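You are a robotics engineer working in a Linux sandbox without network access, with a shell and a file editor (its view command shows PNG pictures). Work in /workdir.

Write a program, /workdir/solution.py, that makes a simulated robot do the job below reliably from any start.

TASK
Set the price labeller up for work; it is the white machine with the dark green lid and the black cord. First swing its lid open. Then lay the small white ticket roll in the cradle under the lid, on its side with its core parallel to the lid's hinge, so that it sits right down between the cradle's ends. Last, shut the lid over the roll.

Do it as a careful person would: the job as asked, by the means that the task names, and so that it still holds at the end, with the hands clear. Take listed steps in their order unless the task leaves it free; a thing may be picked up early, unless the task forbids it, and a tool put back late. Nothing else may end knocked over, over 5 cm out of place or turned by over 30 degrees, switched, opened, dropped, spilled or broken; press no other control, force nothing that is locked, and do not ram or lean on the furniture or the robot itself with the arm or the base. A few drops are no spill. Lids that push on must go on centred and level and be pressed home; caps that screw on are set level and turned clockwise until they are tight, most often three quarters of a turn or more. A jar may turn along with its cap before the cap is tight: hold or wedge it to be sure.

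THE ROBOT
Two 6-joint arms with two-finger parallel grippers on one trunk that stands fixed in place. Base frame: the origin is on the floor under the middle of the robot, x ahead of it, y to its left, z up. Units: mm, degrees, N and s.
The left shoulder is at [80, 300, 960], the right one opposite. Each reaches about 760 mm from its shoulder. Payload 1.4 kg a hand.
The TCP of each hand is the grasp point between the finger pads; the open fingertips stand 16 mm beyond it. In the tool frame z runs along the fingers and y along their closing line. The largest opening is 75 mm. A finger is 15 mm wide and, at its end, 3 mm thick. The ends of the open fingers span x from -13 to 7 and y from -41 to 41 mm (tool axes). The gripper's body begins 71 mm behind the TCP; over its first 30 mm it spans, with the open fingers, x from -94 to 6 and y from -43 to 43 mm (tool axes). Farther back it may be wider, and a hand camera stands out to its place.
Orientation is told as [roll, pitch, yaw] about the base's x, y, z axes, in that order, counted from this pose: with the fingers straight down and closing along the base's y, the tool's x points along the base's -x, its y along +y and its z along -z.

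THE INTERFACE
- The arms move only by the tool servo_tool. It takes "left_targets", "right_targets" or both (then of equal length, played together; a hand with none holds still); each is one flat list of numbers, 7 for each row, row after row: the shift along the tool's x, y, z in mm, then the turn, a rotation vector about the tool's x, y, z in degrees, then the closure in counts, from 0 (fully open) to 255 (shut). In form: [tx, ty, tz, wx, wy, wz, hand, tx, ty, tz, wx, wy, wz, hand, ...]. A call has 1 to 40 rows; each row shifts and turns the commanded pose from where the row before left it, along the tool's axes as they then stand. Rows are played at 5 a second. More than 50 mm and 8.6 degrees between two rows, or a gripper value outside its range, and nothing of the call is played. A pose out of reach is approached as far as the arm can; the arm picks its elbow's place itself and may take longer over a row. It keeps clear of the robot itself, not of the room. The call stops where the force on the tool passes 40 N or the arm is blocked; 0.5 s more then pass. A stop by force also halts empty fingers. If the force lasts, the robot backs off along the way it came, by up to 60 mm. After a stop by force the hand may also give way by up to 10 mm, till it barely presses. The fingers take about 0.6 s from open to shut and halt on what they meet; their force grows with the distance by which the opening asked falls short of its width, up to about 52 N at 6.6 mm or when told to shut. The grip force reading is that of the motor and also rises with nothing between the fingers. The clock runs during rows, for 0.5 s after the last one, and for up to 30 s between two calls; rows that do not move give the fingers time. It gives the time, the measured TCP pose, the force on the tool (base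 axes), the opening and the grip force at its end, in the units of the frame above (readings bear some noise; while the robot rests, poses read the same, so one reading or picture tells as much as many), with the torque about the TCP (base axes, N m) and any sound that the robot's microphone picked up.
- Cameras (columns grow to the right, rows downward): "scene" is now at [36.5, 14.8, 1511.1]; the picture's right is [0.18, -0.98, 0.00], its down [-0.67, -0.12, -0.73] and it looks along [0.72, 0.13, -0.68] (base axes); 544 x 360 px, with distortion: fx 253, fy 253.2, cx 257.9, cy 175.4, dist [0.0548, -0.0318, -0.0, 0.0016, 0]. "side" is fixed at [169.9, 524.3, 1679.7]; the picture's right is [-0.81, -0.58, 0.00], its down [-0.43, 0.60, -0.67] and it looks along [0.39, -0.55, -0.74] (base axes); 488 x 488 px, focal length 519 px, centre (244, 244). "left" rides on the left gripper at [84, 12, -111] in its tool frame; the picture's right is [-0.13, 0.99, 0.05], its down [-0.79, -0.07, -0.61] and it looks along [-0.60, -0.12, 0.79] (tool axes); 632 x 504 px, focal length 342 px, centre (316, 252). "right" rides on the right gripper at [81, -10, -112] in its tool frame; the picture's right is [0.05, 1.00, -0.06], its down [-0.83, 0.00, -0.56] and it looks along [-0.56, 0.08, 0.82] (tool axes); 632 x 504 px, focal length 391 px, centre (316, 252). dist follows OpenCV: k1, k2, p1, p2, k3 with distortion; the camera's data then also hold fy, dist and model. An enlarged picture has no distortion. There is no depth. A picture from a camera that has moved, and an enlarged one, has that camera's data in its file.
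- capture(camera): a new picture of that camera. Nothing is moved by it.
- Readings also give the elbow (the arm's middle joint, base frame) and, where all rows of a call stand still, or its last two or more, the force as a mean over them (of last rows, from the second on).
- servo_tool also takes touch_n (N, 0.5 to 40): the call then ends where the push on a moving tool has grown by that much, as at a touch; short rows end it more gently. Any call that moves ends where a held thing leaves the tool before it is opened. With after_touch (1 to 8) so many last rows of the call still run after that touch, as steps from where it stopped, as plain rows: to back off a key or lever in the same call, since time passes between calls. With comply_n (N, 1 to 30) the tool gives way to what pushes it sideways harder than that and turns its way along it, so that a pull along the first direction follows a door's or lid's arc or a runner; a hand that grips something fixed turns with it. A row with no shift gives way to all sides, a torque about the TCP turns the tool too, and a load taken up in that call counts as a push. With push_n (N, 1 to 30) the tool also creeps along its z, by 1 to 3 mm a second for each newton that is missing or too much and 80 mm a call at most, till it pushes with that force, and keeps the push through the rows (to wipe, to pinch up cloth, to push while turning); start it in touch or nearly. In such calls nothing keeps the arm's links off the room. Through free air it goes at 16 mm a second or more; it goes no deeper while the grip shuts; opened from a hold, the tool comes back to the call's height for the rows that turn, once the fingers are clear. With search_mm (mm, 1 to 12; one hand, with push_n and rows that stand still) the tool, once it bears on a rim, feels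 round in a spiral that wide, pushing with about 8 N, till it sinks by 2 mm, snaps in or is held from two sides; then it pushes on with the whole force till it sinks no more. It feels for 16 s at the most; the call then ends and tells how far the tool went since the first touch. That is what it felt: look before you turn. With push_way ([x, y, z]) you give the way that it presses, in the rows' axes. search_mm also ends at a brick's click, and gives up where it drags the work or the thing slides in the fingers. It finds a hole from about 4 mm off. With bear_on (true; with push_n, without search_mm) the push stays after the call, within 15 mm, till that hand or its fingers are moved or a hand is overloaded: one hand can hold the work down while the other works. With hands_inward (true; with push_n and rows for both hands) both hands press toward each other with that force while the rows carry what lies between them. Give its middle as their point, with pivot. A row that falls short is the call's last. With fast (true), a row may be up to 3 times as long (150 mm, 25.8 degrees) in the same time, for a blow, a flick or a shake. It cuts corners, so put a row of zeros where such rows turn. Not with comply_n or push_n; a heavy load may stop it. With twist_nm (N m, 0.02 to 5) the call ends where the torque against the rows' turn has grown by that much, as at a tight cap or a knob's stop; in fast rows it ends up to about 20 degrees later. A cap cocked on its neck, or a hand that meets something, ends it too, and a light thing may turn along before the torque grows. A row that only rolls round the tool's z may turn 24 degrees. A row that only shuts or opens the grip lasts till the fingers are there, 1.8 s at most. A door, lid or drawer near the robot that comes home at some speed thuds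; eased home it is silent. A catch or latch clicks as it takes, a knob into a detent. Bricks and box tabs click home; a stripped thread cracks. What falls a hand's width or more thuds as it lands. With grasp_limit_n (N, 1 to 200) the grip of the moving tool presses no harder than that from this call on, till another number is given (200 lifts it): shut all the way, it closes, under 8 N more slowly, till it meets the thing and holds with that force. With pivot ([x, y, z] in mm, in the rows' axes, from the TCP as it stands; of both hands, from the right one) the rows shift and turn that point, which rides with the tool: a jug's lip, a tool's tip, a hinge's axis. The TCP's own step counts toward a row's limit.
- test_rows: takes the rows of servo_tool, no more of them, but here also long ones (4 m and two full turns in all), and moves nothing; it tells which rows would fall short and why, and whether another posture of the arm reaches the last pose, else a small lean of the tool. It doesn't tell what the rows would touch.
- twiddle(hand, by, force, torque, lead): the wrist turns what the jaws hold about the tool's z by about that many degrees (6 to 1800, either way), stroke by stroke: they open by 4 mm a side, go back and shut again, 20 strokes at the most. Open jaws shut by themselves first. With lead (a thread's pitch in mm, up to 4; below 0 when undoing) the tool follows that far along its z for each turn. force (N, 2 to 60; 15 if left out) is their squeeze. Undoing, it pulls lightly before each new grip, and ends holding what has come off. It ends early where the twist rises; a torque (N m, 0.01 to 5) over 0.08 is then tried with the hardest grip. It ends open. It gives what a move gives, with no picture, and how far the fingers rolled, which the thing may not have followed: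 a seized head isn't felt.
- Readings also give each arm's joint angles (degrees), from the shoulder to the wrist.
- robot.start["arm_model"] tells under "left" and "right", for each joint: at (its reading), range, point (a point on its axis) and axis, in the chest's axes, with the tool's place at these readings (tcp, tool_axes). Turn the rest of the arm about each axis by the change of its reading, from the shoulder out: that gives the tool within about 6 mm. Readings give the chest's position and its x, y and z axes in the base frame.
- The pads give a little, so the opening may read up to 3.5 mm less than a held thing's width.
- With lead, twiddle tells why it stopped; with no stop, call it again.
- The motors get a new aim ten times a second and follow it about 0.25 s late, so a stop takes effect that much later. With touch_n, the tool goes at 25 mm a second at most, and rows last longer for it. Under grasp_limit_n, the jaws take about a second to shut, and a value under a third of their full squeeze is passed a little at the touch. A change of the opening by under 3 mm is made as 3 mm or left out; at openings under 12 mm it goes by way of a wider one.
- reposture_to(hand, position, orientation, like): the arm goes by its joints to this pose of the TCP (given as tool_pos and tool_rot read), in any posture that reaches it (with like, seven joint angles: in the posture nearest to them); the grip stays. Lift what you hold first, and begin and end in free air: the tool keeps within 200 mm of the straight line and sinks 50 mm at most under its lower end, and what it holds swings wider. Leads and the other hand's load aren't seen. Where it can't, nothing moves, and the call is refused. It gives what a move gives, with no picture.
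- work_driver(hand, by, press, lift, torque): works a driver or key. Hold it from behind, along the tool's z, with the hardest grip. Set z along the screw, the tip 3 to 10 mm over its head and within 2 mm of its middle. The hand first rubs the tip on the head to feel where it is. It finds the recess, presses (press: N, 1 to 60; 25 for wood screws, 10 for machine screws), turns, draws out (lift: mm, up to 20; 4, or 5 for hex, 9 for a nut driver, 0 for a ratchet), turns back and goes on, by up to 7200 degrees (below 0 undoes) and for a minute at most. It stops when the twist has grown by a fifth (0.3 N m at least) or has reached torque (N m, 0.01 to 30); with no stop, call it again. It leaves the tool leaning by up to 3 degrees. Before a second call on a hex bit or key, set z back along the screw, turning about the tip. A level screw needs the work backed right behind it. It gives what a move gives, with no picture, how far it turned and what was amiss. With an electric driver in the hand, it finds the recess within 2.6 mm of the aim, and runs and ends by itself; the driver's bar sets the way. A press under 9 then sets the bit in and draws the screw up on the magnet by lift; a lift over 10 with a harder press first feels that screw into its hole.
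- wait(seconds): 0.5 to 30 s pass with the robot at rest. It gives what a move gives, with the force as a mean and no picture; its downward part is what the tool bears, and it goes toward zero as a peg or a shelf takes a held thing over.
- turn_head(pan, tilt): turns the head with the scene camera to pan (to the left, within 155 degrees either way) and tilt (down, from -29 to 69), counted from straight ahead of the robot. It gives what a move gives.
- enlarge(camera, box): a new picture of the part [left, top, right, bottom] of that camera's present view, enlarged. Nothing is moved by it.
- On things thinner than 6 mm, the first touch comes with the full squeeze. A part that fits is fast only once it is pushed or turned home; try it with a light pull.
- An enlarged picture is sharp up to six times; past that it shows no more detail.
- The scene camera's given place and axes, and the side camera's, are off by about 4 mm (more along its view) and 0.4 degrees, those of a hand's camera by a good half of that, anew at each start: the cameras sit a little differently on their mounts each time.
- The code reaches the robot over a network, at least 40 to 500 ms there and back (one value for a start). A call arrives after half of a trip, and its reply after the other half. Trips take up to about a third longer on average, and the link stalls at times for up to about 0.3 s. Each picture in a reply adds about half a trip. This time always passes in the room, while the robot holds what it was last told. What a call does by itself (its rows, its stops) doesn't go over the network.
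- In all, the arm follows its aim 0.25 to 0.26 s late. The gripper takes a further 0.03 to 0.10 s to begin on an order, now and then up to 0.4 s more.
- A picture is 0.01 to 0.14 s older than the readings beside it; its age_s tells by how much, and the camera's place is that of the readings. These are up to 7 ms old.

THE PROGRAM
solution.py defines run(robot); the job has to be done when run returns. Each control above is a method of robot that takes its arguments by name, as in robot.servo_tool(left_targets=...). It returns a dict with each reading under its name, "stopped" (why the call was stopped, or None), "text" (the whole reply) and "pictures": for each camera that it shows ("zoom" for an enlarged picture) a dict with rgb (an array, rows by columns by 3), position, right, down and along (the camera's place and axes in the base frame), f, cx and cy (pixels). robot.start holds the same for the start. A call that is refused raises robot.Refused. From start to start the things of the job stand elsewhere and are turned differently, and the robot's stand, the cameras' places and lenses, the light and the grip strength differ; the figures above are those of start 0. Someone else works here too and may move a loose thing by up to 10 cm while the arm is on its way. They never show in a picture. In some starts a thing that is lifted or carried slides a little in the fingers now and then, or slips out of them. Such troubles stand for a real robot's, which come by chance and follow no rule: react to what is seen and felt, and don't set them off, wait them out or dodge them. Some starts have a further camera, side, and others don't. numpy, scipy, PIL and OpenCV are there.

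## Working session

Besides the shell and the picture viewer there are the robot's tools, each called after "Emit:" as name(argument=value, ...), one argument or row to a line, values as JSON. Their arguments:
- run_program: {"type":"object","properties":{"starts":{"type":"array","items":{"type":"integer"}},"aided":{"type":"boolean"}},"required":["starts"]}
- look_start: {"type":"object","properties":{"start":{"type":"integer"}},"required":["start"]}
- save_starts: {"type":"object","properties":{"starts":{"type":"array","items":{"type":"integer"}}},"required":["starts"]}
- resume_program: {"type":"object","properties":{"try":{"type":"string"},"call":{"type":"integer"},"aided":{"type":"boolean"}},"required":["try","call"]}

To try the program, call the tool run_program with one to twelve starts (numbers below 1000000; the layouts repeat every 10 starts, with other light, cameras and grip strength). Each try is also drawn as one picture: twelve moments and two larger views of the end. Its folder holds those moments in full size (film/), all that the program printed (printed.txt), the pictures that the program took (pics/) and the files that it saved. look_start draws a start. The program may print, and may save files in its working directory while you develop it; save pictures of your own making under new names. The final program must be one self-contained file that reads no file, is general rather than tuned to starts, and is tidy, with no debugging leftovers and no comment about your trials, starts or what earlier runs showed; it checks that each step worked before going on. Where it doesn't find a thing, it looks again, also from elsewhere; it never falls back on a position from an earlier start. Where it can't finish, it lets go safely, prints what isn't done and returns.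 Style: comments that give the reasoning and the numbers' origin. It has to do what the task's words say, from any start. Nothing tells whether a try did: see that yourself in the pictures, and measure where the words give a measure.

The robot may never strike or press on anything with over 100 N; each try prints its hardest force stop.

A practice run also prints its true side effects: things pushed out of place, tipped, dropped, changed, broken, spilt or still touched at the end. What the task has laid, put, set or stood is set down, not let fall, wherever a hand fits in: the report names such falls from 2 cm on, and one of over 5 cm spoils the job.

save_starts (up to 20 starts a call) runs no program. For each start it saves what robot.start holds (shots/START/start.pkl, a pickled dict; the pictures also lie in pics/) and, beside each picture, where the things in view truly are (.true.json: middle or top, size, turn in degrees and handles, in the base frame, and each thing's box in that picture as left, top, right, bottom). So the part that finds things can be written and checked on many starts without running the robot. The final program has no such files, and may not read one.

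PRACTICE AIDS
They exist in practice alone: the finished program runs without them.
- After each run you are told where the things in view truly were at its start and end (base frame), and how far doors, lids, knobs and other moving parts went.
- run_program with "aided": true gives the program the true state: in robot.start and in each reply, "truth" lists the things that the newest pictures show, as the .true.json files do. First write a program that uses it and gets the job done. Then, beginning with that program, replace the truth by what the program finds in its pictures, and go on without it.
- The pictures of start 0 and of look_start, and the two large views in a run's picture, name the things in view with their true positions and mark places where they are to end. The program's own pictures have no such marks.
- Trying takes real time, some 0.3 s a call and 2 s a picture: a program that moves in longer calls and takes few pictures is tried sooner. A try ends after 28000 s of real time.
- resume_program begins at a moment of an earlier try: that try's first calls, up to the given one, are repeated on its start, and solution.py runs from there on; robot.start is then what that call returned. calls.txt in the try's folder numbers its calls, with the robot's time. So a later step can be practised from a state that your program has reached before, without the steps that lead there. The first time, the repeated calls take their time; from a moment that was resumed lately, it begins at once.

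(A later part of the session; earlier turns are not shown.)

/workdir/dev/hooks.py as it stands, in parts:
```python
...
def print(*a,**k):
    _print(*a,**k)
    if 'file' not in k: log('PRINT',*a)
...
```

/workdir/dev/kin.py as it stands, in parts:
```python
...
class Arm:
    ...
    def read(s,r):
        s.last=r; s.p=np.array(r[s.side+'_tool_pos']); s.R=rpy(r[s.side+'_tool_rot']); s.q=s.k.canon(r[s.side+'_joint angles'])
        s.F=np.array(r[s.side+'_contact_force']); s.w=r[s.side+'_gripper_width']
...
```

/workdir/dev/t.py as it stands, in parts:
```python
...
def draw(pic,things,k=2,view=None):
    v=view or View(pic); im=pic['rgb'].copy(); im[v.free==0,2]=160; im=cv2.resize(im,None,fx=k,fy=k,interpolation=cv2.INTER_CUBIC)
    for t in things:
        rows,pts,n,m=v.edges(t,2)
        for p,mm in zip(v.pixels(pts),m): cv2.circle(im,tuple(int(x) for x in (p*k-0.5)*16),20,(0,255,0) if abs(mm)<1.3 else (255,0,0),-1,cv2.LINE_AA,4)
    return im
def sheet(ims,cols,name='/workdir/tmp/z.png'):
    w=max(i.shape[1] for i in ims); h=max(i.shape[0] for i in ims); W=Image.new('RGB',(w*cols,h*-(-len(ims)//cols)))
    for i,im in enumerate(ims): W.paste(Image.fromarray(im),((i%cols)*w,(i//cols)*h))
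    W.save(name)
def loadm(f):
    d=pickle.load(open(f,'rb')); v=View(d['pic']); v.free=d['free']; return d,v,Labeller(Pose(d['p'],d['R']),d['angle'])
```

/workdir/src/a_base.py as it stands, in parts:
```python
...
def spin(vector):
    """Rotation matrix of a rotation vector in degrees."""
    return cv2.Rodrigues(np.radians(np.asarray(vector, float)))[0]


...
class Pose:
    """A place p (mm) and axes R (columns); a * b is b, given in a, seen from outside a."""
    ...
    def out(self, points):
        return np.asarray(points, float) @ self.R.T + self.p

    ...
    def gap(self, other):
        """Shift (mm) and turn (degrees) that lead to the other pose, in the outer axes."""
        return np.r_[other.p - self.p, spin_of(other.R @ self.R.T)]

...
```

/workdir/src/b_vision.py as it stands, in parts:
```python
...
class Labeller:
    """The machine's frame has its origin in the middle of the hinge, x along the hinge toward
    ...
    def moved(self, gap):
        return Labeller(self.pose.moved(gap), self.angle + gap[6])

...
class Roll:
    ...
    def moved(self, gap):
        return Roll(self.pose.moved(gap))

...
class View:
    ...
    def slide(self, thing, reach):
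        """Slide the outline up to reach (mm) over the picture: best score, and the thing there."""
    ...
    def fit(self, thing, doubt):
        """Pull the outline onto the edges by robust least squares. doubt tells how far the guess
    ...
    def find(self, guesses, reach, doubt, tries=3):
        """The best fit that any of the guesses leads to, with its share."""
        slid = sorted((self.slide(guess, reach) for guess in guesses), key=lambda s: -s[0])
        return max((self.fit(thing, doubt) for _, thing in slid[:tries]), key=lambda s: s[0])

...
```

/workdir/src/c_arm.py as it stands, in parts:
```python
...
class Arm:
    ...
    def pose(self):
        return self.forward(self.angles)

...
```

```bash
cd /workdir && cat src/a_base.py src/b_vision.py
```

```text
import contextlib
import itertools

import cv2
import numpy as np
from scipy.ndimage import map_coordinates
from scipy.spatial.transform import Rotation

X, Y, Z = np.eye(3)


class Unfinished(Exception):
    """The job can't go on; the message says why."""


class Missed(Exception):
    """One attempt at a step went wrong; a fresh look and another attempt may do it."""


# ------------------------------------------------------------------ geometry

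def spin(vector):
    """Rotation matrix of a rotation vector in degrees."""
    return cv2.Rodrigues(np.radians(np.asarray(vector, float)))[0]


def spin_of(matrix):
    return Rotation.from_matrix(matrix).as_rotvec(degrees=True)


def unit(vectors):
    return vectors / np.maximum(np.linalg.norm(vectors, axis=-1, keepdims=True), 1e-9)


def bearing(vector):
    return float(np.degrees(np.arctan2(vector[1], vector[0])))


class Pose:
    """A place p (mm) and axes R (columns); a * b is b, given in a, seen from outside a."""

    def __init__(self, p=(0, 0, 0), R=np.eye(3)):
        self.p, self.R = np.array(p, float), R

    def __mul__(self, other):
        return Pose(self.out(other.p), self.R @ other.R)

    def inverse(self):
        return Pose(-self.p @ self.R, self.R.T)

    def out(self, points):
        return np.asarray(points, float) @ self.R.T + self.p

    def into(self, points):
        return (np.asarray(points, float) - self.p) @ self.R

    def shifted(self, shift):
        return Pose(self.p + shift, self.R)

    def gap(self, other):
        """Shift (mm) and turn (degrees) that lead to the other pose, in the outer axes."""
        return np.r_[other.p - self.p, spin_of(other.R @ self.R.T)]

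    def moved(self, gap):
        return Pose(self.p + gap[:3], spin(gap[3:6]) @ self.R)


# ------------------------------------------------------------------ the two things' shapes
# Both are found by laying their outline on a picture's edges. An outline is a table with one
# row for each point: place (3), tangent (3), outward normal (3), sign (+1 where the picture
# gets lighter along the normal, -1 darker, 0 either way) and 1 if it swings with the lid.

def outline_rows(points, tangents, normals, sign, swings=0):
    rows = np.empty((len(points), 11))
    rows[:, :3], rows[:, 3:6], rows[:, 6:9] = points, tangents, normals
    rows[:, 9], rows[:, 10] = sign, swings
    return rows


def circle_rows(centre, radius, count, sign):
    """A circle that lies square to z."""
    angles = np.arange(count) * 2 * np.pi / count
    normals = np.c_[np.cos(angles), np.sin(angles), np.zeros(count)]
    return outline_rows(centre + radius * normals, np.cross(Z, normals), normals, sign)


class Block:
    """A box with rounded edges, part of the labeller."""

    def __init__(self, x, y, z, radius=0.0, dark=False, swings=False):
        self.low, self.high = np.array([x, y, z], float).T
        self.radius, self.dark, self.swings = radius, dark, swings

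    def corners(self, margin):
        return list(itertools.product(*zip(self.low - margin, self.high + margin)))

    def silhouette(self, eye, spacing):
        """Outline rows for the edges that have one face toward the eye and one away from it."""
        low, high = self.low + self.radius, self.high - self.radius
        rows = []
        for k, si, sj in itertools.product(range(3), (-1, 1), (-1, 1)):
            i, j = (k + 1) % 3, (k + 2) % 3
            corner = low.copy()
            corner[i], corner[j] = (high if si > 0 else low)[i], (high if sj > 0 else low)[j]
            sight = eye - corner
            if sight[i] * si * sight[j] * sj < 0:
                normal = np.zeros(3)
                normal[i], normal[j] = si * abs(sight[j]), sj * abs(sight[i])
                normal, tangent, length = unit(normal), np.eye(3)[k], high[k] - low[k]
                slant = np.hypot(*unit(sight - length / 2 * tangent)[[i, j]])
                count = max(1, round(slant * length / spacing))
                along = (np.arange(count) + 0.5) * length / count
                points = corner + self.radius * normal + along[:, None] * tangent
                rows.append(outline_rows(points, tangent, normal, 0, self.swings))
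        return np.vstack(rows)

    def distance(self, eye, rays):
        """How far along each ray the block is met; inf where it is missed."""
        rays = np.where(np.abs(rays) < 1e-9, 1e-9, rays)
        trim = 0.3 * self.radius  # a rounded corner lies (1 - 1/sqrt 2) radii inside each face
        a, b = (self.low + trim - eye) / rays, (self.high - trim - eye) / rays
        enter, leave = np.minimum(a, b).max(1), np.maximum(a, b).min(1)
        return np.where((enter < leave) & (enter > 0), enter, np.inf)


class Labeller:
    """The machine's frame has its origin in the middle of the hinge, x along the hinge toward
    the display tower, y away from the lid's free edge and z up. The measures are the machine's
    own, triangulated from enlarged pictures."""

    FOOT, FLOOR, RIM = -105, -70, -5      # heights of the bench, the cradle and the bay's walls
    BAY_END = 53                          # the cradle runs from -53 to 53 along x
    CRADLE_Y = -65                        # midway between its two ribs, which lie 50 mm apart
    MIDDLE = (60, -87, 0)                 # over the middle of the plinth
    FULLY_OPEN = 105                      # degrees
    NEAR_WALLS = [
        Block((-60, -53), (-123, 2.5), (-70, -5), 1),                   # the cradle's near end
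        Block((-60, 60), (-4.5, 2.5), (-70, -5), 1),                    # wall under the hinge
        Block((-60, 60), (-177, -123), (-70, -5)),                      # deck with the keys
    ]
    BLOCKS = NEAR_WALLS + [
        Block((53, 60), (-123, 2.5), (-70, -5), 1),                     # the cradle's far end
        Block((66, 178), (-157, -19), (-70, 110), 6),                   # display tower
        Block((-60, 180), (-176.5, 3), (-101.5, -70), 5, dark=True),    # plinth
        Block((-44, 44), (-212.5, -177), (-64, -60), 0.5, dark=True),   # ticket tray
        Block((-59, 59), (-127.5, 2), (-4.5, 4), 2, dark=True, swings=True),       # lid
        Block((-20, 20), (-136.7, -118.3), (6, 18), 2, dark=True, swings=True),    # its tab
    ]
    SHADOW = Block((-53, 53), (-123, -4.5), (-70, -5.5), dark=True)     # the bay under a low lid
    SWATCHES = [Block((-60, -60), (-160, -15), z) for z in ((-94, -77), (-60, -15))]  # green, white
    BAY_FLOOR = Block((-53, 50), (-120, -8), (-70, -70))
    KEYS, KEY_RADIUS = [(-30, -154, -1.5), (25, -154, -1.5)], 11.8
    GRAIN = 3.0      # mm: the finest detail that a coarse search has to keep
    CONTRAST = 0.5   # relative step in brightness that counts as a full edge

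    def __init__(self, pose, angle=0.0):
        self.pose, self.angle = pose, angle

    def moved(self, gap):
        return Labeller(self.pose.moved(gap), self.angle + gap[6])

    def lid(self, angle):
        """The lid's frame, which is the machine's when it is shut."""
        return self.pose * Pose(R=spin(-angle * X))

    def crowds(self, points):
        """Whether any point is within 10 mm of the box round the machine and its open lid."""
        local = self.pose.into(points)
        return ((local > (-70, -223, -200)) & (local < (190, 60, 145))).all(-1).any()

    def outline(self, eye, spacing):
        """The visible borders between the dark green and the light parts."""
        eye, swing = self.pose.into(eye), spin(-self.angle * X)
        blocks = self.BLOCKS + [self.SHADOW] * int(self.angle < 40)
        turns = [swing if block.swings else np.eye(3) for block in blocks]
        dark = np.array([block.dark for block in blocks] + [False], int)

        def first_met(points):
            rays = points - eye
            reach = [b.distance(eye @ t, rays @ t) for b, t in zip(blocks, turns)]
            reach = np.array(reach + [np.full(len(points), 1e6)])  # last: the light room
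            return reach.argmin(0), reach.min(0)

        parts = [b.silhouette(eye @ t, spacing) for b, t in zip(self.BLOCKS, turns)]
        for part, turn in zip(parts, turns):
            part[:, :9] = (part[:, :9].reshape(-1, 3) @ turn.T).reshape(-1, 9)
        owner = np.repeat(np.arange(len(parts)), [len(part) for part in parts])
        rows = np.vstack(parts)
        inner, outer = (first_met(rows[:, :3] + side * rows[:, 6:9])[0] for side in (-1.5, 1.5))
        rows[:, 9] = dark[inner] - dark[outer]
        rows = rows[(inner == owner) & (rows[:, 9] != 0)]

        keys = np.vstack([circle_rows(np.array(key), self.KEY_RADIUS, round(70 / spacing), 1)
                          for key in self.KEYS])
        keys[((eye - keys[:, :3]) * keys[:, 6:9]).sum(1) > 0, 2] = self.RIM  # near side: its foot
        return np.vstack([rows, keys[first_met(keys[:, :3])[1] > 0.995]])


class Roll:
    """The ticket roll; its frame is in its middle, with z along the core."""

    RADIUS, HALF, BORE = 28.0, 28.5, 6.0
    GRAIN = 1.5
    CONTRAST = 0.15  # white paper on a pale bench

    def __init__(self, pose):
        self.pose = pose

    def moved(self, gap):
        return Roll(self.pose.moved(gap))

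    @property
    def core(self):
        return self.pose.R[:, 2]

    @property
    def upright(self):
        return abs(self.core[2]) > 0.9

    def extent(self, direction):
        """How far the roll stands out from its middle in that direction."""
        along = min(1, abs(self.core @ direction))
        return self.HALF * along + self.RADIUS * np.sqrt(1 - along ** 2)

    def hull(self):
        rims = [circle_rows(end * (self.HALF + 2) * Z, self.RADIUS + 2, 16, 0) for end in (-1, 1)]
        return self.pose.out(np.vstack(rims)[:, :3])

    def outline(self, eye, spacing):
        eye = self.pose.into(eye)
        end = np.sign(eye[2]) * self.HALF * Z
        count = round(200 / spacing)
        # Paper is lighter or darker than the bench as the shadows fall; the bore is always dark.
        near = circle_rows(end, self.RADIUS, count, 0)
        far = circle_rows(-end, self.RADIUS, count, 0)
        facing = far[:, 6:9] @ eye > self.RADIUS
        rows = [far[facing]]
        if abs(unit(eye - end)[2]) > 0.2:
            rows += [near, circle_rows(end, self.BORE, count // 3, 1)]
        else:
            rows.append(near[facing])
        graze = np.degrees(np.arccos(min(1, self.RADIUS / np.hypot(eye[0], eye[1]))))
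        heights = np.linspace(-0.9, 0.9, count // 4)[:, None] * end
        for side in (-graze, graze):
            normal = spin((bearing(eye) + side) * Z) @ X
            rows.append(outline_rows(self.RADIUS * normal + heights, Z, normal, 0))
        return np.vstack(rows)


# ------------------------------------------------------------------ pictures

class View:
    """A picture with its camera, and the matching of outlines to it."""

    def __init__(self, picture):
        self.camera = Pose(picture["position"],
                           np.array([picture[axis] for axis in ("right", "down", "along")]).T)
        self.focal = np.array([picture["f"], picture.get("fy", picture["f"])])
        self.centre = np.array([picture["cx"], picture["cy"]])
        self.bend = picture.get("dist", (0, 0))[:2]
        self.rgb = np.asarray(picture["rgb"], np.float32) + 2
        self.grey = np.cbrt(np.prod(self.rgb, axis=2))  # this mean makes the coloured keys dark
        self.size = np.array(self.grey.shape[::-1])
        self.free = np.ones(self.grey.shape, np.uint8)
        self._slopes = {}

    def pixels(self, points):
        local = self.camera.into(points)
        flat = local[..., :2] / np.maximum(local[..., 2:], 1)
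        square = np.minimum((flat ** 2).sum(-1, keepdims=True), 2)
        return flat * (1 + self.bend[0] * square + self.bend[1] * square ** 2) * self.focal \
            + self.centre

    def scale(self, point):
        """Pixels to the millimetre at that point."""
        return self.focal[0] / max(self.camera.into(point)[2], 50)

    def at_height(self, point, height):
        """The point at that height that is seen in the same place."""
        ray = point - self.camera.p
        return self.camera.p + ray * (height - self.camera.p[2]) / ray[2]

    def covered(self, corners):
        """The pixels that a convex body covers."""
        hull = cv2.convexHull(np.clip(self.pixels(corners), -3000, 3000).astype(np.int32))
        return cv2.fillConvexPoly(np.zeros_like(self.free), hull, 1) > 0

    def hide(self, corners):
        self.free[self.covered(corners)] = 0
        self._slopes.clear()

    def shows(self, pixels):
        u, v = np.clip(pixels, 0, self.size - 1).astype(int).T
        return ((pixels > 2) & (pixels < self.size - 3)).all(-1) & (self.free[v, u] > 0)

    def slopes(self, shrink):
        """The brightness gradient, scaled to read about the relative step across an edge."""
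        if shrink not in self._slopes:
            width, height = self.size // shrink
            grey, free = (cv2.resize(layer[:height * shrink, :width * shrink], (width, height),
                                     interpolation=cv2.INTER_AREA)
                          for layer in (self.grey, self.free))
            grey = cv2.GaussianBlur(grey, (0, 0), 1.0)
            gain = 0.4 * free / (cv2.GaussianBlur(grey, (0, 0), 6.0) + 10)
            self._slopes[shrink] = [cv2.Sobel(grey, cv2.CV_32F, 1 - k, k) * gain for k in (0, 1)]
        return self._slopes[shrink]

    def trace(self, thing, spacing):
        """A thing's outline: its rows, their places in the room, pixels and picture normals."""
        rows = thing.outline(self.camera.p, spacing)
        rows = rows[self.camera.into(thing.pose.out(rows[:, :3]))[:, 2] > 20]
        points = thing.pose.out(rows[:, :3])
        pixels = self.pixels(points)
        along, outward = (self.pixels(points + 0.2 * rows[:, k:k + 3] @ thing.pose.R.T) - pixels
                          for k in (3, 6))
        normals = unit(along[:, ::-1] * (1, -1))
        normals *= np.where((normals * outward).sum(1) < 0, -1, 1)[:, None]
        return rows, points, pixels, normals

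    def slide(self, thing, reach):
        """Slide the outline up to reach (mm) over the picture: best score, and the thing there."""
        rows, points, pixels, normals = self.trace(thing, spacing=8)
        if len(rows) < 20:
            return 0.0, thing
        middle = points.mean(0)
        scale = self.scale(middle)
        shrink = max(1, round(thing.GRAIN * scale))
        span = int(reach * scale / shrink) + 1
        du, dv = (np.pad(slope / thing.CONTRAST, 2 * span) for slope in self.slopes(shrink))
        cells = np.floor(pixels / shrink).astype(int) + span
        near = ((cells >= 0) & (cells < self.size // shrink + 2 * span)).all(1)
        score = np.zeros((2 * span + 1, 2 * span + 1))
        for (u, v), normal, sign in zip(cells[near], normals[near], rows[near, 9]):
            window = np.s_[v:v + 2 * span + 1, u:u + 2 * span + 1]
            across = du[window] * normal[0] + dv[window] * normal[1]
            along = du[window] * normal[1] - dv[window] * normal[0]
            # Print and clutter have slopes every way: only those square to the outline count.
            score += np.clip((sign * across if sign else np.abs(across)) - np.abs(along), -0.3, 1)
        v, u = np.unravel_index(score.argmax(), score.shape)
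        shift = self.camera.R[:, :2] @ (np.array([u, v]) - span) * shrink / scale
        return score.max() / len(rows), thing.moved(np.r_[shift, np.zeros(4)])

    def edges(self, thing, reach):
        """For each outline point in view, how far off (px) the best edge within reach lies;
        nan where there is none."""
        traced = self.trace(thing, spacing=1.7 * thing.GRAIN)
        rows, points, pixels, normals = (part[self.shows(traced[2])] for part in traced)
        steps = np.arange(-reach - 1, reach + 1.1, 0.5)
        # Pixel k covers k to k + 1, so its middle is at k + 0.5.
        probes = pixels[:, None] + steps[:, None] * normals[:, None] - 0.5
        du, dv = (map_coordinates(slope, [probes[..., 1], probes[..., 0]], order=1)
                  for slope in self.slopes(1))
        across = du * normals[:, :1] + dv * normals[:, 1:]
        along = du * normals[:, 1:] - dv * normals[:, :1]
        across = np.where(rows[:, 9:10] == 0, np.abs(across), rows[:, 9:10] * across)
        before, here, after = across[:, :-4], across[:, 2:-2], across[:, 4:]
        crest = (here >= across[:, 1:-3]) & (here >= across[:, 3:-1]) \
            & (here > 0.15 * thing.CONTRAST) & (here > 1.5 * np.abs(along[:, 2:-2]))
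        worth = crest * np.minimum(here, thing.CONTRAST) / (1 + (steps[2:-2] / reach) ** 2)
        best = np.arange(len(rows)), worth.argmax(1)
        curve = np.maximum(2 * here[best] - before[best] - after[best], 1e-6)
        misses = steps[2:-2][best[1]] + np.clip((after[best] - before[best]) / (2 * curve), -1, 1)
        return rows, points, normals, np.where(crest[best], misses, np.nan)

    def fit(self, thing, doubt):
        """Pull the outline onto the edges by robust least squares. doubt tells how far the guess
        may be off in x, y, z (mm), about them and in the lid's angle (degrees). Gives the share
        of the outline that ends on an edge, and the fitted thing."""
        gone, stiffness = np.zeros(7), 1 / np.square(doubt)
        widest = max(3, round(2.5 * thing.GRAIN * self.scale(thing.pose.p)))
        for reach in np.geomspace(widest, 2, 7).round():
            rows, points, normals, misses = self.edges(thing, reach)
            found = ~np.isnan(misses)
            if found.sum() < 20:
                return 0.0, thing
            rows, points, normals, misses = (a[found] for a in (rows, points, normals, misses))
            lever = np.radians(points - thing.pose.p)
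            motions = [X, Y, Z] + [np.cross(axis, lever) for axis in (X, Y, Z)]
            motions.append(np.cross(-thing.pose.R[:, 0], lever) * rows[:, 10:])
            pixels = self.pixels(points)
            effect = np.array([((self.pixels(points + 0.1 * motion) - pixels) * normals).sum(1)
                               for motion in motions]).T / 0.1
            step = np.zeros(7)
            for width in np.geomspace(reach, max(0.7, reach / 6), 4):
                weighted = effect.T / (1 + ((misses - effect @ step) / width) ** 2) ** 2
                step = np.linalg.solve(weighted @ effect + np.diag(stiffness),
                                       weighted @ misses - stiffness * gone)
            thing, gone = thing.moved(step), gone + step
        misses = self.edges(thing, 2)[3]
        return (np.abs(misses) < 1.3).sum() / max(len(misses), 40), thing

    def find(self, guesses, reach, doubt, tries=3):
        """The best fit that any of the guesses leads to, with its share."""
        slid = sorted((self.slide(guess, reach) for guess in guesses), key=lambda s: -s[0])
        return max((self.fit(thing, doubt) for _, thing in slid[:tries]), key=lambda s: s[0])

    def lid_angle(self, machine):
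        """The angle, to about 3 degrees, at which the lid covers most of what is as green as the
        plinth. Edges alone would take the shadow under a half open lid for a shut one."""
        red, green, blue = np.log(cv2.GaussianBlur(self.rgb, (0, 0), 1.0)).transpose(2, 0, 1)
        tint = (green + blue) / 2 - red
        plinth, wall = (np.median(tint[self.covered(machine.pose.out(patch.corners(0)))])
                        for patch in Labeller.SWATCHES)
        vote = np.clip((tint - wall) / (plinth - wall), 0, 1) - 0.5

        def score(angle):
            plate, tab = (self.covered(machine.lid(angle).out(block.corners(0)))
                          for block in Labeller.BLOCKS if block.swings)
            return vote[plate | tab].sum()

        return max(range(0, Labeller.FULLY_OPEN + 1, 3), key=score)
```

```bash
cd /workdir && cat src/c_arm.py src/d_head.py; cat dev/hooks.py dev/t.py tmp/m.py dev/s.py
```

```text
# ------------------------------------------------------------------ arms

AHEAD = np.array([-Z, Y, X]).T  # tool axes with the fingers along x and the camera underneath
TIP, FINGER_EDGE = 16, 7        # the fingers end at tool z = 16; their straight edge is at x = 7
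PAD = 9                         # tool z of the middle of their pads
WIDEST = 75
HAND_CORNERS = [(x, side * y, z) for side in (-1, 1) for x, y, z in (
    (7, 41, 16), (7, 66, -71), (-94, 66, -71), (111, 25, -125))]  # fingers, body and camera
SHORTFALL = 10                  # mm by which a pose may be out of reach and still be made do with


def pointing(heading, pitch, roll=0):
    """Tool axes for fingers that point along heading and pitch degrees below level."""
    return spin(heading * Z) @ spin(pitch * Y) @ spin(roll * X) @ AHEAD


class Arm:
    """One arm. Its joints are counted here as heading, three pitches, wrist yaw and roll, so
    that both arms share one model; the lengths are those of robot.start["arm_model"]."""

    UPPER, FORE, FORE_RISE, WRIST = 264, 245, 60, 74
    HAND = np.array([44, 0, 166.4])  # wrist centre to TCP, tool axes
    SPAN = 513.5                     # shoulder to wrist; any straighter, friction reads as 40 N
    WRIST_RANGE = np.array([88, 88, 118])
    # N m per radian, from the force readings against each joint's lag behind its command.
    STIFFNESS = np.array([80, 80, 80, 10, 10, 10])

    def __init__(self, robot, side):
        self.robot, self.side = robot, side
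        self.mirror = 1 if side == "left" else -1
        self.base = np.array(robot.start["chest position"]) + (60, 300 * self.mirror, 0)
        self.error = np.zeros(6)  # true joint angles less the read ones, learnt by camera
        self.note(robot.start)
        self.opening = WIDEST
        # How far (degrees) the camera sees out beyond the fingers' line; its bracket varies.
        view = View(robot.start["pictures"][side])
        x, _, z = view.camera.R @ (0, -view.centre[1], view.focal[1]) @ self.reading.R
        self.outlook = bearing((z, x))
        self.command, self.adrift = self.reading, False
        # At rest the hand is over everything low on the bench and out of the head's view. The
        # wrist can't keep the fingers straight down for more than a short rise.
        self.rest = Pose(self.base + (370, 120 if side == "left" else 0, 90), pointing(0, 50))
        self.way_out = [Pose(self.pose.p + 70 * Z, pointing(0, 85))]

    # ---- kinematics

    def forward(self, q):
        upper = spin(q[0] * Z) @ spin(q[1] * Y)
        fore = upper @ spin((q[2] - 90) * Y)
        wrist = fore @ spin(q[3] * Y)
        tool = wrist @ spin(q[4] * Z) @ spin(q[5] * X) @ AHEAD
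        return Pose(self.base + spin(q[0] * Z) @ (20 * X) + upper @ (self.UPPER * Z)
                    + fore @ (self.FORE, 0, self.FORE_RISE) + wrist @ (self.WRIST * X)
                    + tool @ self.HAND, tool)

    def inverse(self, pose):
        """The elbow-up joint angles for a pose, and how much farther (mm) the arm can stretch."""
        centre = pose.out(-self.HAND) - self.base
        heading = bearing(centre)
        wrist = spin(-heading * Z) @ pose.R @ AHEAD.T
        pitch = np.arctan2(-wrist[2, 0], wrist[0, 0])
        yaw = np.degrees(np.arcsin(np.clip(wrist[1, 0], -1, 1)))
        roll = np.degrees(np.arctan2(-wrist[1, 2], wrist[1, 1]))
        out = np.hypot(centre[0], centre[1]) - 20 - self.WRIST * np.cos(pitch)
        up = centre[2] + self.WRIST * np.sin(pitch)
        a, b, span = self.UPPER, np.hypot(self.FORE, self.FORE_RISE), np.hypot(out, up)
        bend = np.arccos(np.clip((span ** 2 - a ** 2 - b ** 2) / (2 * a * b), -1, 1))
        shoulder = np.arctan2(out, up) - np.arctan2(b * np.sin(bend), a + b * np.cos(bend))
        elbow = bend + np.arctan2(self.FORE_RISE, self.FORE)
        q = np.r_[heading, np.degrees([shoulder, elbow, pitch - shoulder - elbow + np.pi / 2]),
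                  yaw, roll]
        return q, self.SPAN - span

    def spare(self, *poses):
        """The reach to spare in mm, below 0 if a pose is out of reach. A degree short of a wrist
        joint's end counts as 4 mm, its way at the fingers."""
        return min(min(stretch, *(4 * (self.WRIST_RANGE - np.abs(q - self.error)[3:])))
                   for q, stretch in map(self.inverse, poses))

    def lead(self, q, force, torque=np.zeros(3)):
        """How far the soft joints' commands must lie beyond q for the TCP to push with that force
        (N) and torque (N m): about 14 mm a newton when the arm is stretched."""
        here = self.forward(q)
        rates = np.array([here.gap(self.forward(q + 0.01 * joint)) / 0.01 for joint in np.eye(6)])
        torques = np.degrees(rates[:, :3] / 1000) @ force + rates[:, 3:] @ torque
        return np.degrees(torques / self.STIFFNESS)

    # ---- readings

    def note(self, reply):
        self.reply = reply
        turn = Rotation.from_euler("xyz", reply[f"{self.side}_tool_rot"], degrees=True)
        self.reading = Pose(reply[f"{self.side}_tool_pos"], turn.as_matrix() @ pointing(0, 90))
        q, m = reply[f"{self.side}_joint angles"], self.mirror
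        self.motors = np.array([-m * q[0], q[1], q[3], q[4], m * (q[5] - 90), -m * q[6]])
        self.width = reply[f"{self.side}_gripper_width"]

    @property
    def angles(self):
        return self.motors + self.error

    @property
    def pose(self):
        return self.forward(self.angles)

    def body(self):
        """Corners of the two fingers and the gripper's body in the tool frame, 3 mm oversize."""
        half = self.width / 2
        fingers = [[(x, side * (half + y), z)
                    for z, xs, ys in ((TIP + 3, (-16, 10), (-3, 7)), (-75, (-97, 10), (-3, 32)))
                    for x in xs for y in ys] for side in (-1, 1)]
        rail = max(46, half + 30)
        return fingers + [list(itertools.product((-97, 10), (-rail, rail), (-101, -66)))]

    def view(self):
        """A picture from the hand's camera, placed by the corrected joints, less the fingers."""
        view = View(self.robot.capture(camera=self.side)["pictures"][self.side])
        view.camera = self.pose * self.reading.inverse() * view.camera
        for corners in self.body():
            view.hide(self.pose.out(corners))
        return view

    def calibrate(self, seen, true_axes):
        """Blame the wrist joints, which have most of the play, for a thing's being seen turned
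        from its true axes. Gives the thing's pose as seen with the corrected joints."""
        tool = self.pose
        true_tool = true_axes @ seen.R.T @ tool.R
        wrist_centre = tool.out(-self.HAND)
        change = self.inverse(Pose(wrist_centre + true_tool @ self.HAND, true_tool))[0] \
            - self.inverse(tool)[0]
        self.error[3:] = np.clip(self.error[3:] + (change[1:4].sum(), *change[4:]), -10, 10)
        return self.pose * tool.inverse() * seen

    # ---- motion

    @property
    def aim(self):
        """The commanded joint angles."""
        return self.inverse(self.command)[0] + self.error

    def play(self, waypoints, stride=35, **options):
        """Command the joints through the waypoints, at stride mm a row (one for all, or one for
        each). False if stopped."""
        poses, start = [], self.aim - self.error
        for q, length in zip(waypoints, np.broadcast_to(stride, len(waypoints))):
            end = q - self.error
            end[3:] = np.clip(end[3:], -self.WRIST_RANGE, self.WRIST_RANGE)
            turn = np.clip(7, length / 6, length / 3)  # a row's limits are 8.6 degrees to 50 mm
            trail = [self.forward(start + (end - start) * t) for t in np.linspace(0, 1, 9)]
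            gaps = 8 * np.array([a.gap(b) for a, b in zip(trail, trail[1:])])
            count = int(max(np.linalg.norm(gaps[:, :3], axis=1).max() / length,
                            np.linalg.norm(gaps[:, 3:], axis=1).max() / turn)) + 1
            poses += [self.forward(start + (end - start) * (k + 1) / count) for k in range(count)]
            start = end
        for first in range(0, len(poses), 40):
            part, rows = poses[first:first + 40], []
            for before, pose in zip([self.command] + part, part):
                step = before.inverse() * pose
                rows += [*step.p, *spin_of(step.R), 255 * (1 - self.opening / WIDEST)]
            targets = {f"{self.side}_targets": [float(number) for number in rows]}
            self.note(self.robot.servo_tool(**targets, **options))
            self.command = part[-1]
            # After a stop, or a row that fell short, the controller goes on from where the arm
            # was just then, which the reading at the call's end tells only roughly.
            if self.reply["stopped"] or "approached as far" in self.reply["text"]:
                self.command, self.adrift = self.reading, True
                return False
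        return True

    def reachable(self, pose):
        """The pose, drawn toward the shoulder by what reach it lacks."""
        outward = unit((pose.out(-self.HAND) - self.base) * (1, 1, 0))
        return pose.shifted(1.2 * min(0, self.inverse(pose)[1]) * outward)

    def solve(self, pose):
        return self.inverse(self.reachable(pose))[0]

    def route(self, poses):
        """Joint angles that lead through the poses, with the TCP on straight lines between them.
        Left to itself, a wrist that swings by 100 degrees would put the fingers 90 mm off."""
        waypoints = [self.aim]
        for end in map(self.solve, poses):
            start = waypoints[-1]
            count = int(np.abs(end - start).max() / 20) + 2
            places = np.linspace(self.forward(start).p, self.forward(end).p, count)
            for place, q in zip(places[1:-1], np.linspace(start, end, count)[1:-1]):
                waypoints.append(self.solve(Pose(place, self.forward(q).R)))
            waypoints.append(end)
        return waypoints[1:]

    def move(self, *poses, stride=35, push=None):
        """Go through the poses, and bear on the last with the force push (N)."""
        if self.spare(*poses) < -SHORTFALL:
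            raise Missed(f"the {self.side} arm can't reach there")
        waypoints = self.route(poses)
        if push is not None:
            waypoints.append(waypoints[-1] + self.lead(waypoints[-1], push))
        if not self.play(waypoints, stride):
            raise Missed(self.reply["stopped"] or f"the {self.side} arm fell short")

    def settle(self, pose, within=2.0):
        """Friction leaves the tool up to a centimetre short: add what is missing to the command."""
        for _ in range(4):
            gap = self.pose.gap(pose)
            miss = np.linalg.norm(gap[:3])
            if miss > 25:
                raise Missed(f"something is in the {self.side} hand's way")
            if miss < within:
                break
            self.move(self.forward(self.aim).moved(gap))

    def grip(self, opening, limit=200):
        self.opening = opening
        self.play([self.aim], grasp_limit_n=limit)

    def withdraw(self):
        """Go back the way that was noted, to the resting place, and make the command sure again."""
        way, self.way_out = self.way_out + [self.rest], []
        for _ in range(3):
            if self.play(self.route(way)):
                break
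            way = way[np.argmin([np.linalg.norm(pose.p - self.pose.p) for pose in way]):]
        if self.adrift:
            pose = self.forward(self.solve(self.rest) - self.error)
            turn = Rotation.from_matrix(pose.R @ pointing(0, 90).T).as_euler("xyz", degrees=True)
            with contextlib.suppress(self.robot.Refused):
                self.note(self.robot.reposture_to(
                    hand=self.side, position=pose.p.tolist(), orientation=turn.tolist(),
                    like=self.reply[f"{self.side}_joint angles"]))
                self.command, self.adrift = pose, False


# ------------------------------------------------------------------ the head's camera

class Head:
    """Finds the things with the scene camera: to about 10 mm, and their turn to a degree."""

    ROLL_WAYS = [np.eye(3)] + [pointing(heading, 0) for heading in range(0, 180, 15)]

    def __init__(self, robot):
        self.robot = robot
        self.camera = self.view = None

    def views(self):
        """The present view and then, as long as more are wanted, others: with the head turned,
        and from the side camera where there is one."""
        looks = [("scene", pan) for pan in (None, 45, -30, 10)]
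        if "side" in self.robot.start["pictures"]:
            looks.append(("side", None))
        for camera, pan in looks:
            if pan is not None:
                self.robot.turn_head(pan=pan, tilt=45)
            self.camera = camera
            self.view = View(self.robot.capture(camera=camera)["pictures"][camera])
            yield self.view

    def close_up(self, point, radius):
        view = self.view
        half = min(0.5, radius * view.scale(point) / view.size[1]) * view.size
        corner = np.clip(view.pixels(point) - half, 0, view.size - 2 * half)
        box = [int(number) for number in (*corner, *(corner + 2 * half))]
        return View(self.robot.enlarge(camera=self.camera, box=box)["pictures"]["zoom"])

    def find_machine(self):
        """The labeller and its lid's angle. The guesses cover the bench as far as the arms reach,
        with the hinge at the shoulders' height; the machine's size in the picture corrects it."""
        guesses = [Labeller(Pose((x, y, 960), spin(yaw * Z)), angle)
                   for x in (600, 760) for y in range(-150, 501, 130)
                   for yaw in range(-32, 25, 8) for angle in (5, Labeller.FULLY_OPEN)]
        doubt = (30, 30, 15, 0.5, 0.5, 8, 10)
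        for view in self.views():
            share, rough = view.find(guesses, 80, doubt)
            if share < 0.45:
                continue
            near = self.close_up(rough.pose.out((20, -90, -10)), 170)
            body = near.find([rough], 12, doubt)[1]
            angle = near.lid_angle(body)
            share, seen = near.find([Labeller(body.pose, max(0, angle + off))
                                     for off in (-3, 0, 3)], 5, doubt)
            if share > 0.5:
                level = spin(bearing(seen.pose.R[:, 0]) * Z)
                return Labeller(Pose(seen.pose.p, level), seen.angle)
        raise Unfinished("the labeller can't be seen")

    def find_roll(self, machine):
        """The roll on the bench, standing or lying."""
        height = machine.pose.p[2] + Labeller.FOOT + Roll.HALF
        ways = self.ROLL_WAYS
        places = list(itertools.product(range(330, 900, 110), range(-400, 701, 125), [height]))
        for view in self.views():
            slid = [view.slide(Roll(Pose(place, way)), 70) for place in places for way in ways]
            spots = []
            for _, rough in sorted(slid, key=lambda s: -s[0]):
                spot = view.at_height(rough.pose.p, height)
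                if len(spots) < 4 and all(np.linalg.norm(spot - other) > 40 for other in spots):
                    spots.append(spot)
            for spot in spots:
                near = self.close_up(spot, 90)
                share, seen = near.find([Roll(Pose(spot, way)) for way in ways], 20,
                                        (15, 15, 5, 1, 1, 10, 1))
                if share > 0.7:
                    return Roll(Pose(view.at_height(seen.pose.p, height), seen.pose.R))
        raise Unfinished("the ticket roll can't be seen on the bench")

    def find_roll_in_bay(self, machine):
        """The roll in the open machine, in the machine's frame; None if the bay is empty."""
        height = Labeller.FLOOR + Roll.RADIUS
        near = self.close_up(machine.pose.out((0, Labeller.CRADLE_Y, height + 20)), 85)
        for wall in Labeller.NEAR_WALLS:
            near.hide(machine.pose.out(wall.corners(1.5)))
        green, white, floor = (near.covered(machine.pose.out(patch.corners(0)))
                               for patch in Labeller.SWATCHES + [Labeller.BAY_FLOOR])
        light = near.grey > (np.median(near.grey[green]) + np.median(near.grey[white])) / 2
        # Wherever the roll lies, it hides a good part of what is seen of the dark floor.
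        if light[floor & (near.free > 0)].mean() < 0.1:
            return None
        guesses = [Roll(machine.pose * Pose((x, Labeller.CRADLE_Y + y, height), way))
                   for x in (-20, 0, 20) for y in (-20, 0, 20) for way in self.ROLL_WAYS]
        share, seen = near.find(guesses, 12, (10, 10, 3, 3, 3, 10, 1), tries=12)
        place = near.at_height(seen.pose.p, machine.pose.p[2] + height)
        log('in bay',round(share,2),machine.pose.into(place),(seen.core@machine.pose.R).round(2).tolist())
        return Roll(machine.pose.inverse() * Pose(place, seen.pose.R))

    def barest(self, spots):
        """The spot on the bench with the fewest edges round it in the last view."""
        strength = np.hypot(*self.view.slopes(1))
        patch = np.array(list(itertools.product(range(-60, 61, 4), range(-60, 61, 4), [0])))

        def clutter(spot):
            u, v = self.view.pixels(spot + patch).T
            return round((map_coordinates(strength, [v, u], order=1, cval=1) > 0.15).mean(), 2)

        return min(spots, key=clutter)


# ---- DEV HOOKS
np.set_printoptions(precision=1, suppress=True, linewidth=250)
def log(*a):
    with open('log.txt','a') as f: print(*a,file=f)
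def tr(r):
    o=[]
    for t in r.get('truth',[]):
        if t['name']=='labeller roll lid': o.append(f"lid {t['now']} @{[int(x) for x in t['pivot']]}")
        if t['name']=='price labeller': o.append(f"lab {[int(x) for x in t['centre']]} {t['yaw']} t{t['tilt']}")
        if t['name']=='ticket roll': o.append(f"roll {[int(x) for x in t['centre']]} t{t['tilt']}")
    return ' '.join(o)
_play=Arm.play
def play(s,w,*a,**k):
    import sys
    ok=_play(s,w,*a,**k); r=s.reply
    f=sys._getframe(1); names=[]
    while f and len(names)<2: names.append(f.f_code.co_name); f=f.f_back
    extra=[l for l in r['text'].split('\n') if not l.startswith(('left_','right_','chest','head','clock','left joints','right joints','stops so'))]
    log(s.side[0],r['clock'],'<'.join(names),'at',s.pose.p,'lag',s.reading.p-s.command.p,'F',np.array(r[s.side+'_contact_force']),'w',s.width,tr(r),*extra)
    return ok
Arm.play=play
_fm=Head.find_machine
def fm(s):
    m=_fm(s); log('HEAD machine',m.pose.p,round(bearing(m.pose.R[:,0]),1),round(m.angle,1)); return m
Head.find_machine=fm
_print=print
def print(*a,**k):
    _print(*a,**k)
    if 'file' not in k: log('PRINT',*a)
import pickle
_n=[0]
def dump(kind,view,**k):
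    _n[0]+=1
    pic=dict(position=view.camera.p,right=view.camera.R[:,0],down=view.camera.R[:,1],along=view.camera.R[:,2],f=view.focal[0],fy=view.focal[1],cx=view.centre[0],cy=view.centre[1],dist=view.bend,rgb=(view.rgb-2).astype(np.uint8))
    pickle.dump(dict(pic=pic,free=view.free,**k),open(f'{kind}{_n[0]:02d}.pkl','wb'))
_sm=Job.sight_machine
def sm(s,arm,view,*a,**k):
    dump('m',view,p=s.machine.pose.p,R=s.machine.pose.R,angle=s.machine.angle,tp=arm.pose.p,tR=arm.pose.R,holding=s.holding,side=arm.side)
    return _sm(s,arm,view,*a,**k)
Job.sight_machine=sm
_do=Job.do
def do(s):
    try: _do(s)
    finally: log('PRINT END strayed',round(s.strayed))
Job.do=do
import json, glob, pickle, time, sys, os
from PIL import Image
for f in sorted(glob.glob('/workdir/src/[a-y]_*.py')): exec(compile(open(f).read(),f,'exec'))
np.set_printoptions(precision=1, suppress=True, linewidth=170)
def load(f):
    p=json.load(open(f.replace('.png','.json'))); p['rgb']=np.array(Image.open(f).convert('RGB')); return p
def true_things(i):
    return {o['name']:o for o in json.load(open(f'/workdir/shots/{i%10}/pics/000_scene.true.json'))['things']}
def true_lab(i):
    l=true_things(i)['labeller roll lid']; return Labeller(Pose(l['pivot'],spin(bearing(-np.array(l['axis']))*Z)),l['now'])
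def true_roll(i): return Roll(Pose(true_things(i)['ticket roll']['centre']))
def draw(pic,things,k=2,view=None):
    v=view or View(pic); im=pic['rgb'].copy(); im[v.free==0,2]=160; im=cv2.resize(im,None,fx=k,fy=k,interpolation=cv2.INTER_CUBIC)
    for t in things:
        rows,pts,n,m=v.edges(t,2)
        for p,mm in zip(v.pixels(pts),m): cv2.circle(im,tuple(int(x) for x in (p*k-0.5)*16),20,(0,255,0) if abs(mm)<1.3 else (255,0,0),-1,cv2.LINE_AA,4)
    return im
def sheet(ims,cols,name='/workdir/tmp/z.png'):
    w=max(i.shape[1] for i in ims); h=max(i.shape[0] for i in ims); W=Image.new('RGB',(w*cols,h*-(-len(ims)//cols)))
    for i,im in enumerate(ims): W.paste(Image.fromarray(im),((i%cols)*w,(i//cols)*h))
    W.save(name)
def loadm(f):
    d=pickle.load(open(f,'rb')); v=View(d['pic']); v.free=d['free']; return d,v,Labeller(Pose(d['p'],d['R']),d['angle'])
exec(open('dev/t.py').read())
ims=[]
for f in sys.argv[1:]:
    d,v,m=loadm(f)
    guesses = [m.moved(np.r_[0, 0, 0, tilt, 0, 0, 0]) for tilt in (-4, 0, 4)]
    share, seen = v.find(guesses, 35, (30, 30, 30, 5, 5, 5, 3))
    print(f,round(share,2),m.pose.gap(seen.pose),seen.angle)
    ims.append(draw(d['pic'],[seen],1,v))
sheet(ims,2)
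import sys,re,glob
for d in sorted(sum((glob.glob(f'/workdir/runs/{a}*') for a in sys.argv[1:]),[])):
    try: L=open(d+'/log.txt').read().split('\n')
    except FileNotFoundError: continue
    o=[]; last=None
    num=lambda s:[float(x) for x in re.findall(r'-?\d+\.?\d*(?:e[-+]\d+)?',s)]
    for l in L:
        n=num(l); t=None
        if l.startswith('HEAD'):
            t=f'H{n[4]:.0f}' if last and abs(n[0]-last[0])+abs(n[1]-last[1])+abs(n[3]-last[3])<6 else f'H({n[0]:.0f},{n[1]:.0f},{n[3]:.0f}){n[4]:.0f}'; last=n
        elif l.startswith('wanted'): t=f'want{n[0]:.0f}/{n[1]:.0f}'
        elif l.startswith('depth'): t=f'd{n[0]:.0f}'
        elif l.startswith(('tug','press')):
            t=l.replace(' ','')
            if o and o[-1][:3]==t[:3]: o.pop()
        elif l.startswith('sight roll'): t=f'r{n[0]*100:.0f}'
        elif l.startswith('sight'): t=f'm{n[0]*100:.0f}'
        elif l.startswith('hold'): t=f'h{n[0]*100:.0f}'+(f'({n[1]:.0f},{n[3]:.0f},{n[5]:.0f}°)' if abs(n[1])+abs(n[3])+abs(n[5])>5 else '')
        elif l.startswith('roll'): t=f'ROLL({n[0]:.0f},{n[1]:.0f}{"" if abs(n[5])>.9 else " lying"})'
        elif l.startswith('plan'):
            t=f'sink{n[0]:.0f}'; pz=n[3]
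        elif l.startswith('at'): t=f'dz{n[2]-pz:.0f}'
        elif l.startswith('in bay'): t=f'b{n[0]*100:.0f}'+(f'({n[1]:.0f},{n[2]:.0f},{n[5]:.2f})' if n[0]>.6 else '')
        elif l.startswith('PRINT'): t='!!'+l[6:].replace('Looking again: ','')
        elif 'grip<pull' in l: t='tray w'+l.split(' w ')[1].split()[0]
        elif 'grip<put' in l: t='aside'
        if 'stopped' in l or 'approached' in l: t=(t or '')+' STOP['+l.split()[2]+':'+l.split('):')[-1][:28]+']'
        if 'heard' in l: t=(t or '')+' '+l.split('heard: ')[1].split(' stop')[0][:20]+('' if 'shut_lid<' in l else '@'+l.split()[2])
        if t: o.append(t.strip())
    print(d.split('/')[-1],' '.join(o))
```

```bash
cd /workdir && cat > tmp/m.py <<'E'
exec(open('dev/t.py').read())
ims=[]
for f in sys.argv[1:]:
    d,v,m=loadm(f)
    doubt = (30, 30, 30, 5, 5, 5, 2)
    guesses = [m.moved(np.r_[x, 0, 0, tilt, 0, 0, 0]) for x in (-25, 0, 25) for tilt in (-4, 0, 4)]
    rough = v.find(guesses, 55, doubt, tries=6)[1]
    guesses = [rough.moved(np.r_[0, 0, 0, 0, pitch, yaw, 0]) for pitch in (-2, 0, 2) for yaw in (-2, 0, 2)]
    share, seen = v.find(guesses, 8, doubt, tries=9)
    print(f,round(share,2),m.pose.gap(seen.pose),seen.angle)
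    ims.append(draw(d['pic'],[seen],1,v))
sheet(ims,2)
E
python3 tmp/m.py runs/024_start2445/m0{2,4,6,1}.pkl
```

```text
runs/024_start2445/m02.pkl 0.65 [ 19.5   2.5 -35.5  -0.9   9.9  -0.2] 6.985163814157629
runs/024_start2445/m04.pkl 0.64 [38.6  6.3 22.6  1.   2.9  0.6] 10.588929179331718
runs/024_start2445/m06.pkl 0.61 [46.7 -7.9 20.9 -0.6  2.4 -0.6] 12.321877315944047
runs/024_start2445/m01.pkl 0.87 [ 4.7  0.5 -9.6 -0.3  1.9  0.1] 10.570603370417595
```

View /workdir/tmp/z.png

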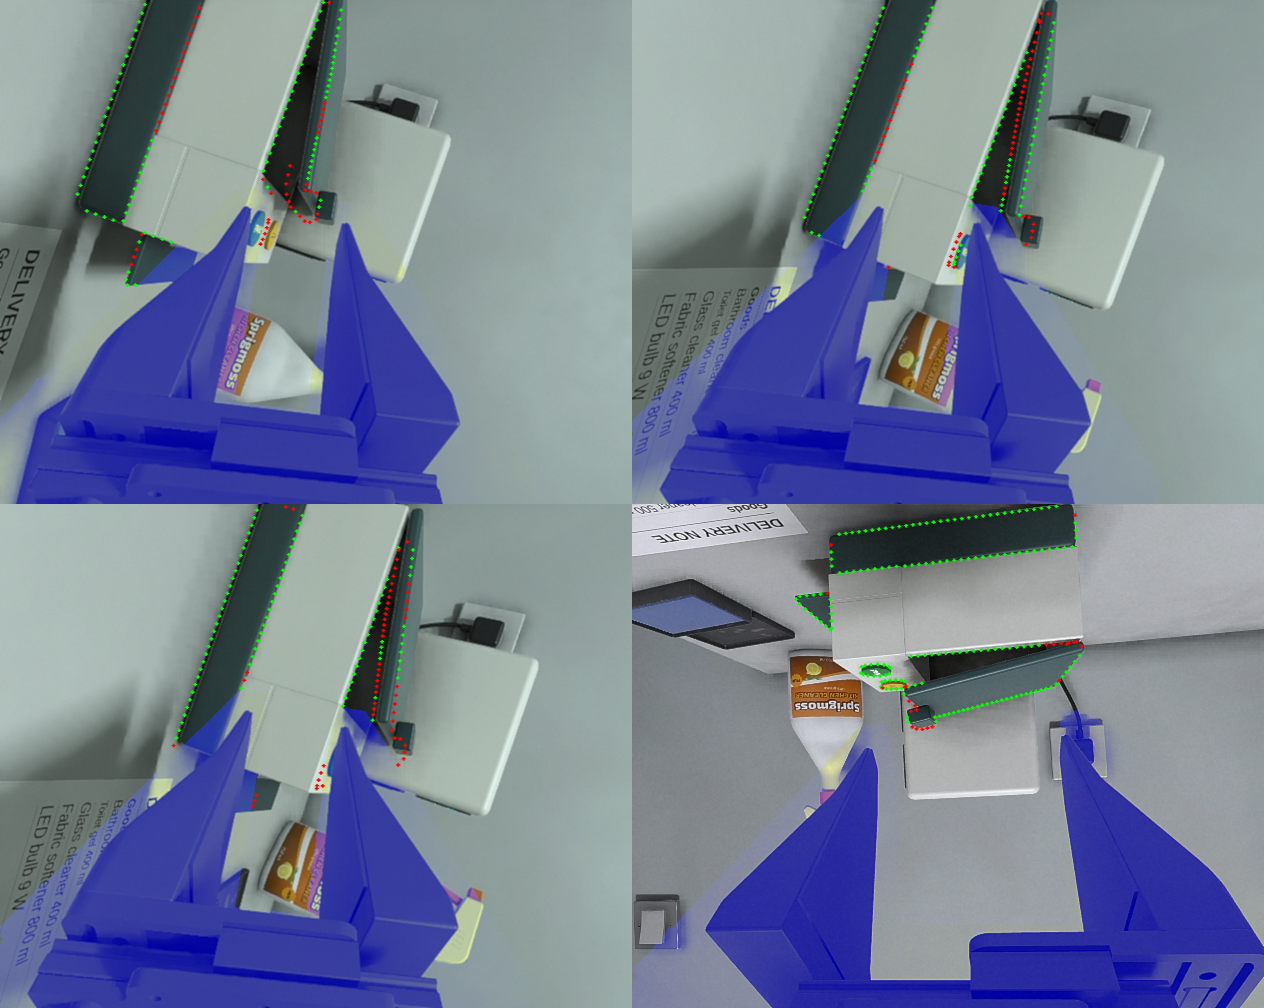

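```bash
cd /workdir && cat > tmp/m2.py <<'E'
exec(open('dev/t.py').read())
ims=[]
for f in sys.argv[1:]:
    d,v,m=loadm(f)
    doubt = (30, 30, 30, 5, 5, 5, 2)
    res=[]
    mid=m.pose.out((-60,-90,-50))
    for x in (-25,0,25):
      for tilt in (-4,0,4):
        for pitch in range(-12,13,3):
          for yaw in (-3,0,3):
            R=spin((tilt,pitch,yaw))
            g=Labeller(Pose(mid+R@(m.pose.p-mid)+(x,0,0),R@m.pose.R),m.angle)
            sc,g=v.slide(g,55)
            res.append((sc,g))
    res.sort(key=lambda r:-r[0])
    fits=[(v.fit(g,doubt),sc) for sc,g in res[:40]]
    fits.sort(key=lambda r:-r[0][0])
    print(f)
    for (share,seen),sc in fits[:3]+fits[10:40:10]: print('  ',round(share,2),round(sc,2),m.pose.gap(seen.pose),round(seen.angle,1))
    ims.append(draw(d['pic'],[fits[0][0][1]],1,v))
sheet(ims,2)
E
python3 tmp/m2.py runs/024_start2445/m0{2,4,6}.pkl
```

```text
runs/024_start2445/m02.pkl
   0.66 0.4 [ 19.5   2.5 -35.5  -0.9  10.   -0.1] 7.2
   0.64 0.44 [ 19.5   2.5 -35.5  -0.8  10.   -0.1] 7.1
   0.64 0.43 [ 19.5   2.5 -35.5  -0.8  10.   -0. ] 7.1
   0.64 0.37 [ 19.5   2.5 -35.5  -0.8  10.   -0. ] 7.1
   0.61 0.39 [ 29.8   0.6 -42.9  -1.5  13.6  -2. ] 9.4
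   0.51 0.45 [ 45.6  -0.  -57.8  -5.   17.3  -7.1] 6.6
runs/024_start2445/m04.pkl
   0.75 0.39 [21.2  6.  31.7  0.  -5.7 -0.6] 8.6
   0.75 0.4 [21.2  5.9 31.8  0.  -5.7 -0.6] 8.6
   0.74 0.43 [21.3  5.8 31.8 -0.  -5.7 -0.7] 8.5
   0.67 0.48 [38.4  6.1 22.7  1.2  3.   1. ] 10.7
   0.65 0.52 [31.4  5.9 26.8  0.  -1.5 -1. ] 9.9
   0.64 0.52 [38.7  6.5 22.6  1.1  3.1  0.9] 10.7
runs/024_start2445/m06.pkl
   0.75 0.39 [25.7  3.2 31.5 -1.4 -7.3 -1.2] 8.4
   0.74 0.37 [25.6  3.3 31.5 -1.4 -7.3 -1.2] 8.4
   0.73 0.45 [25.6  3.3 31.5 -1.4 -7.3 -1.2] 8.4
   0.72 0.42 [25.8  3.2 31.4 -1.4 -7.3 -1.3] 8.4
   0.67 0.39 [47.1  5.5 20.6 -0.2  3.   0.2] 10.5
   0.6 0.47 [37.6  2.8 25.8 -0.8 -2.  -0.4] 9.9
```

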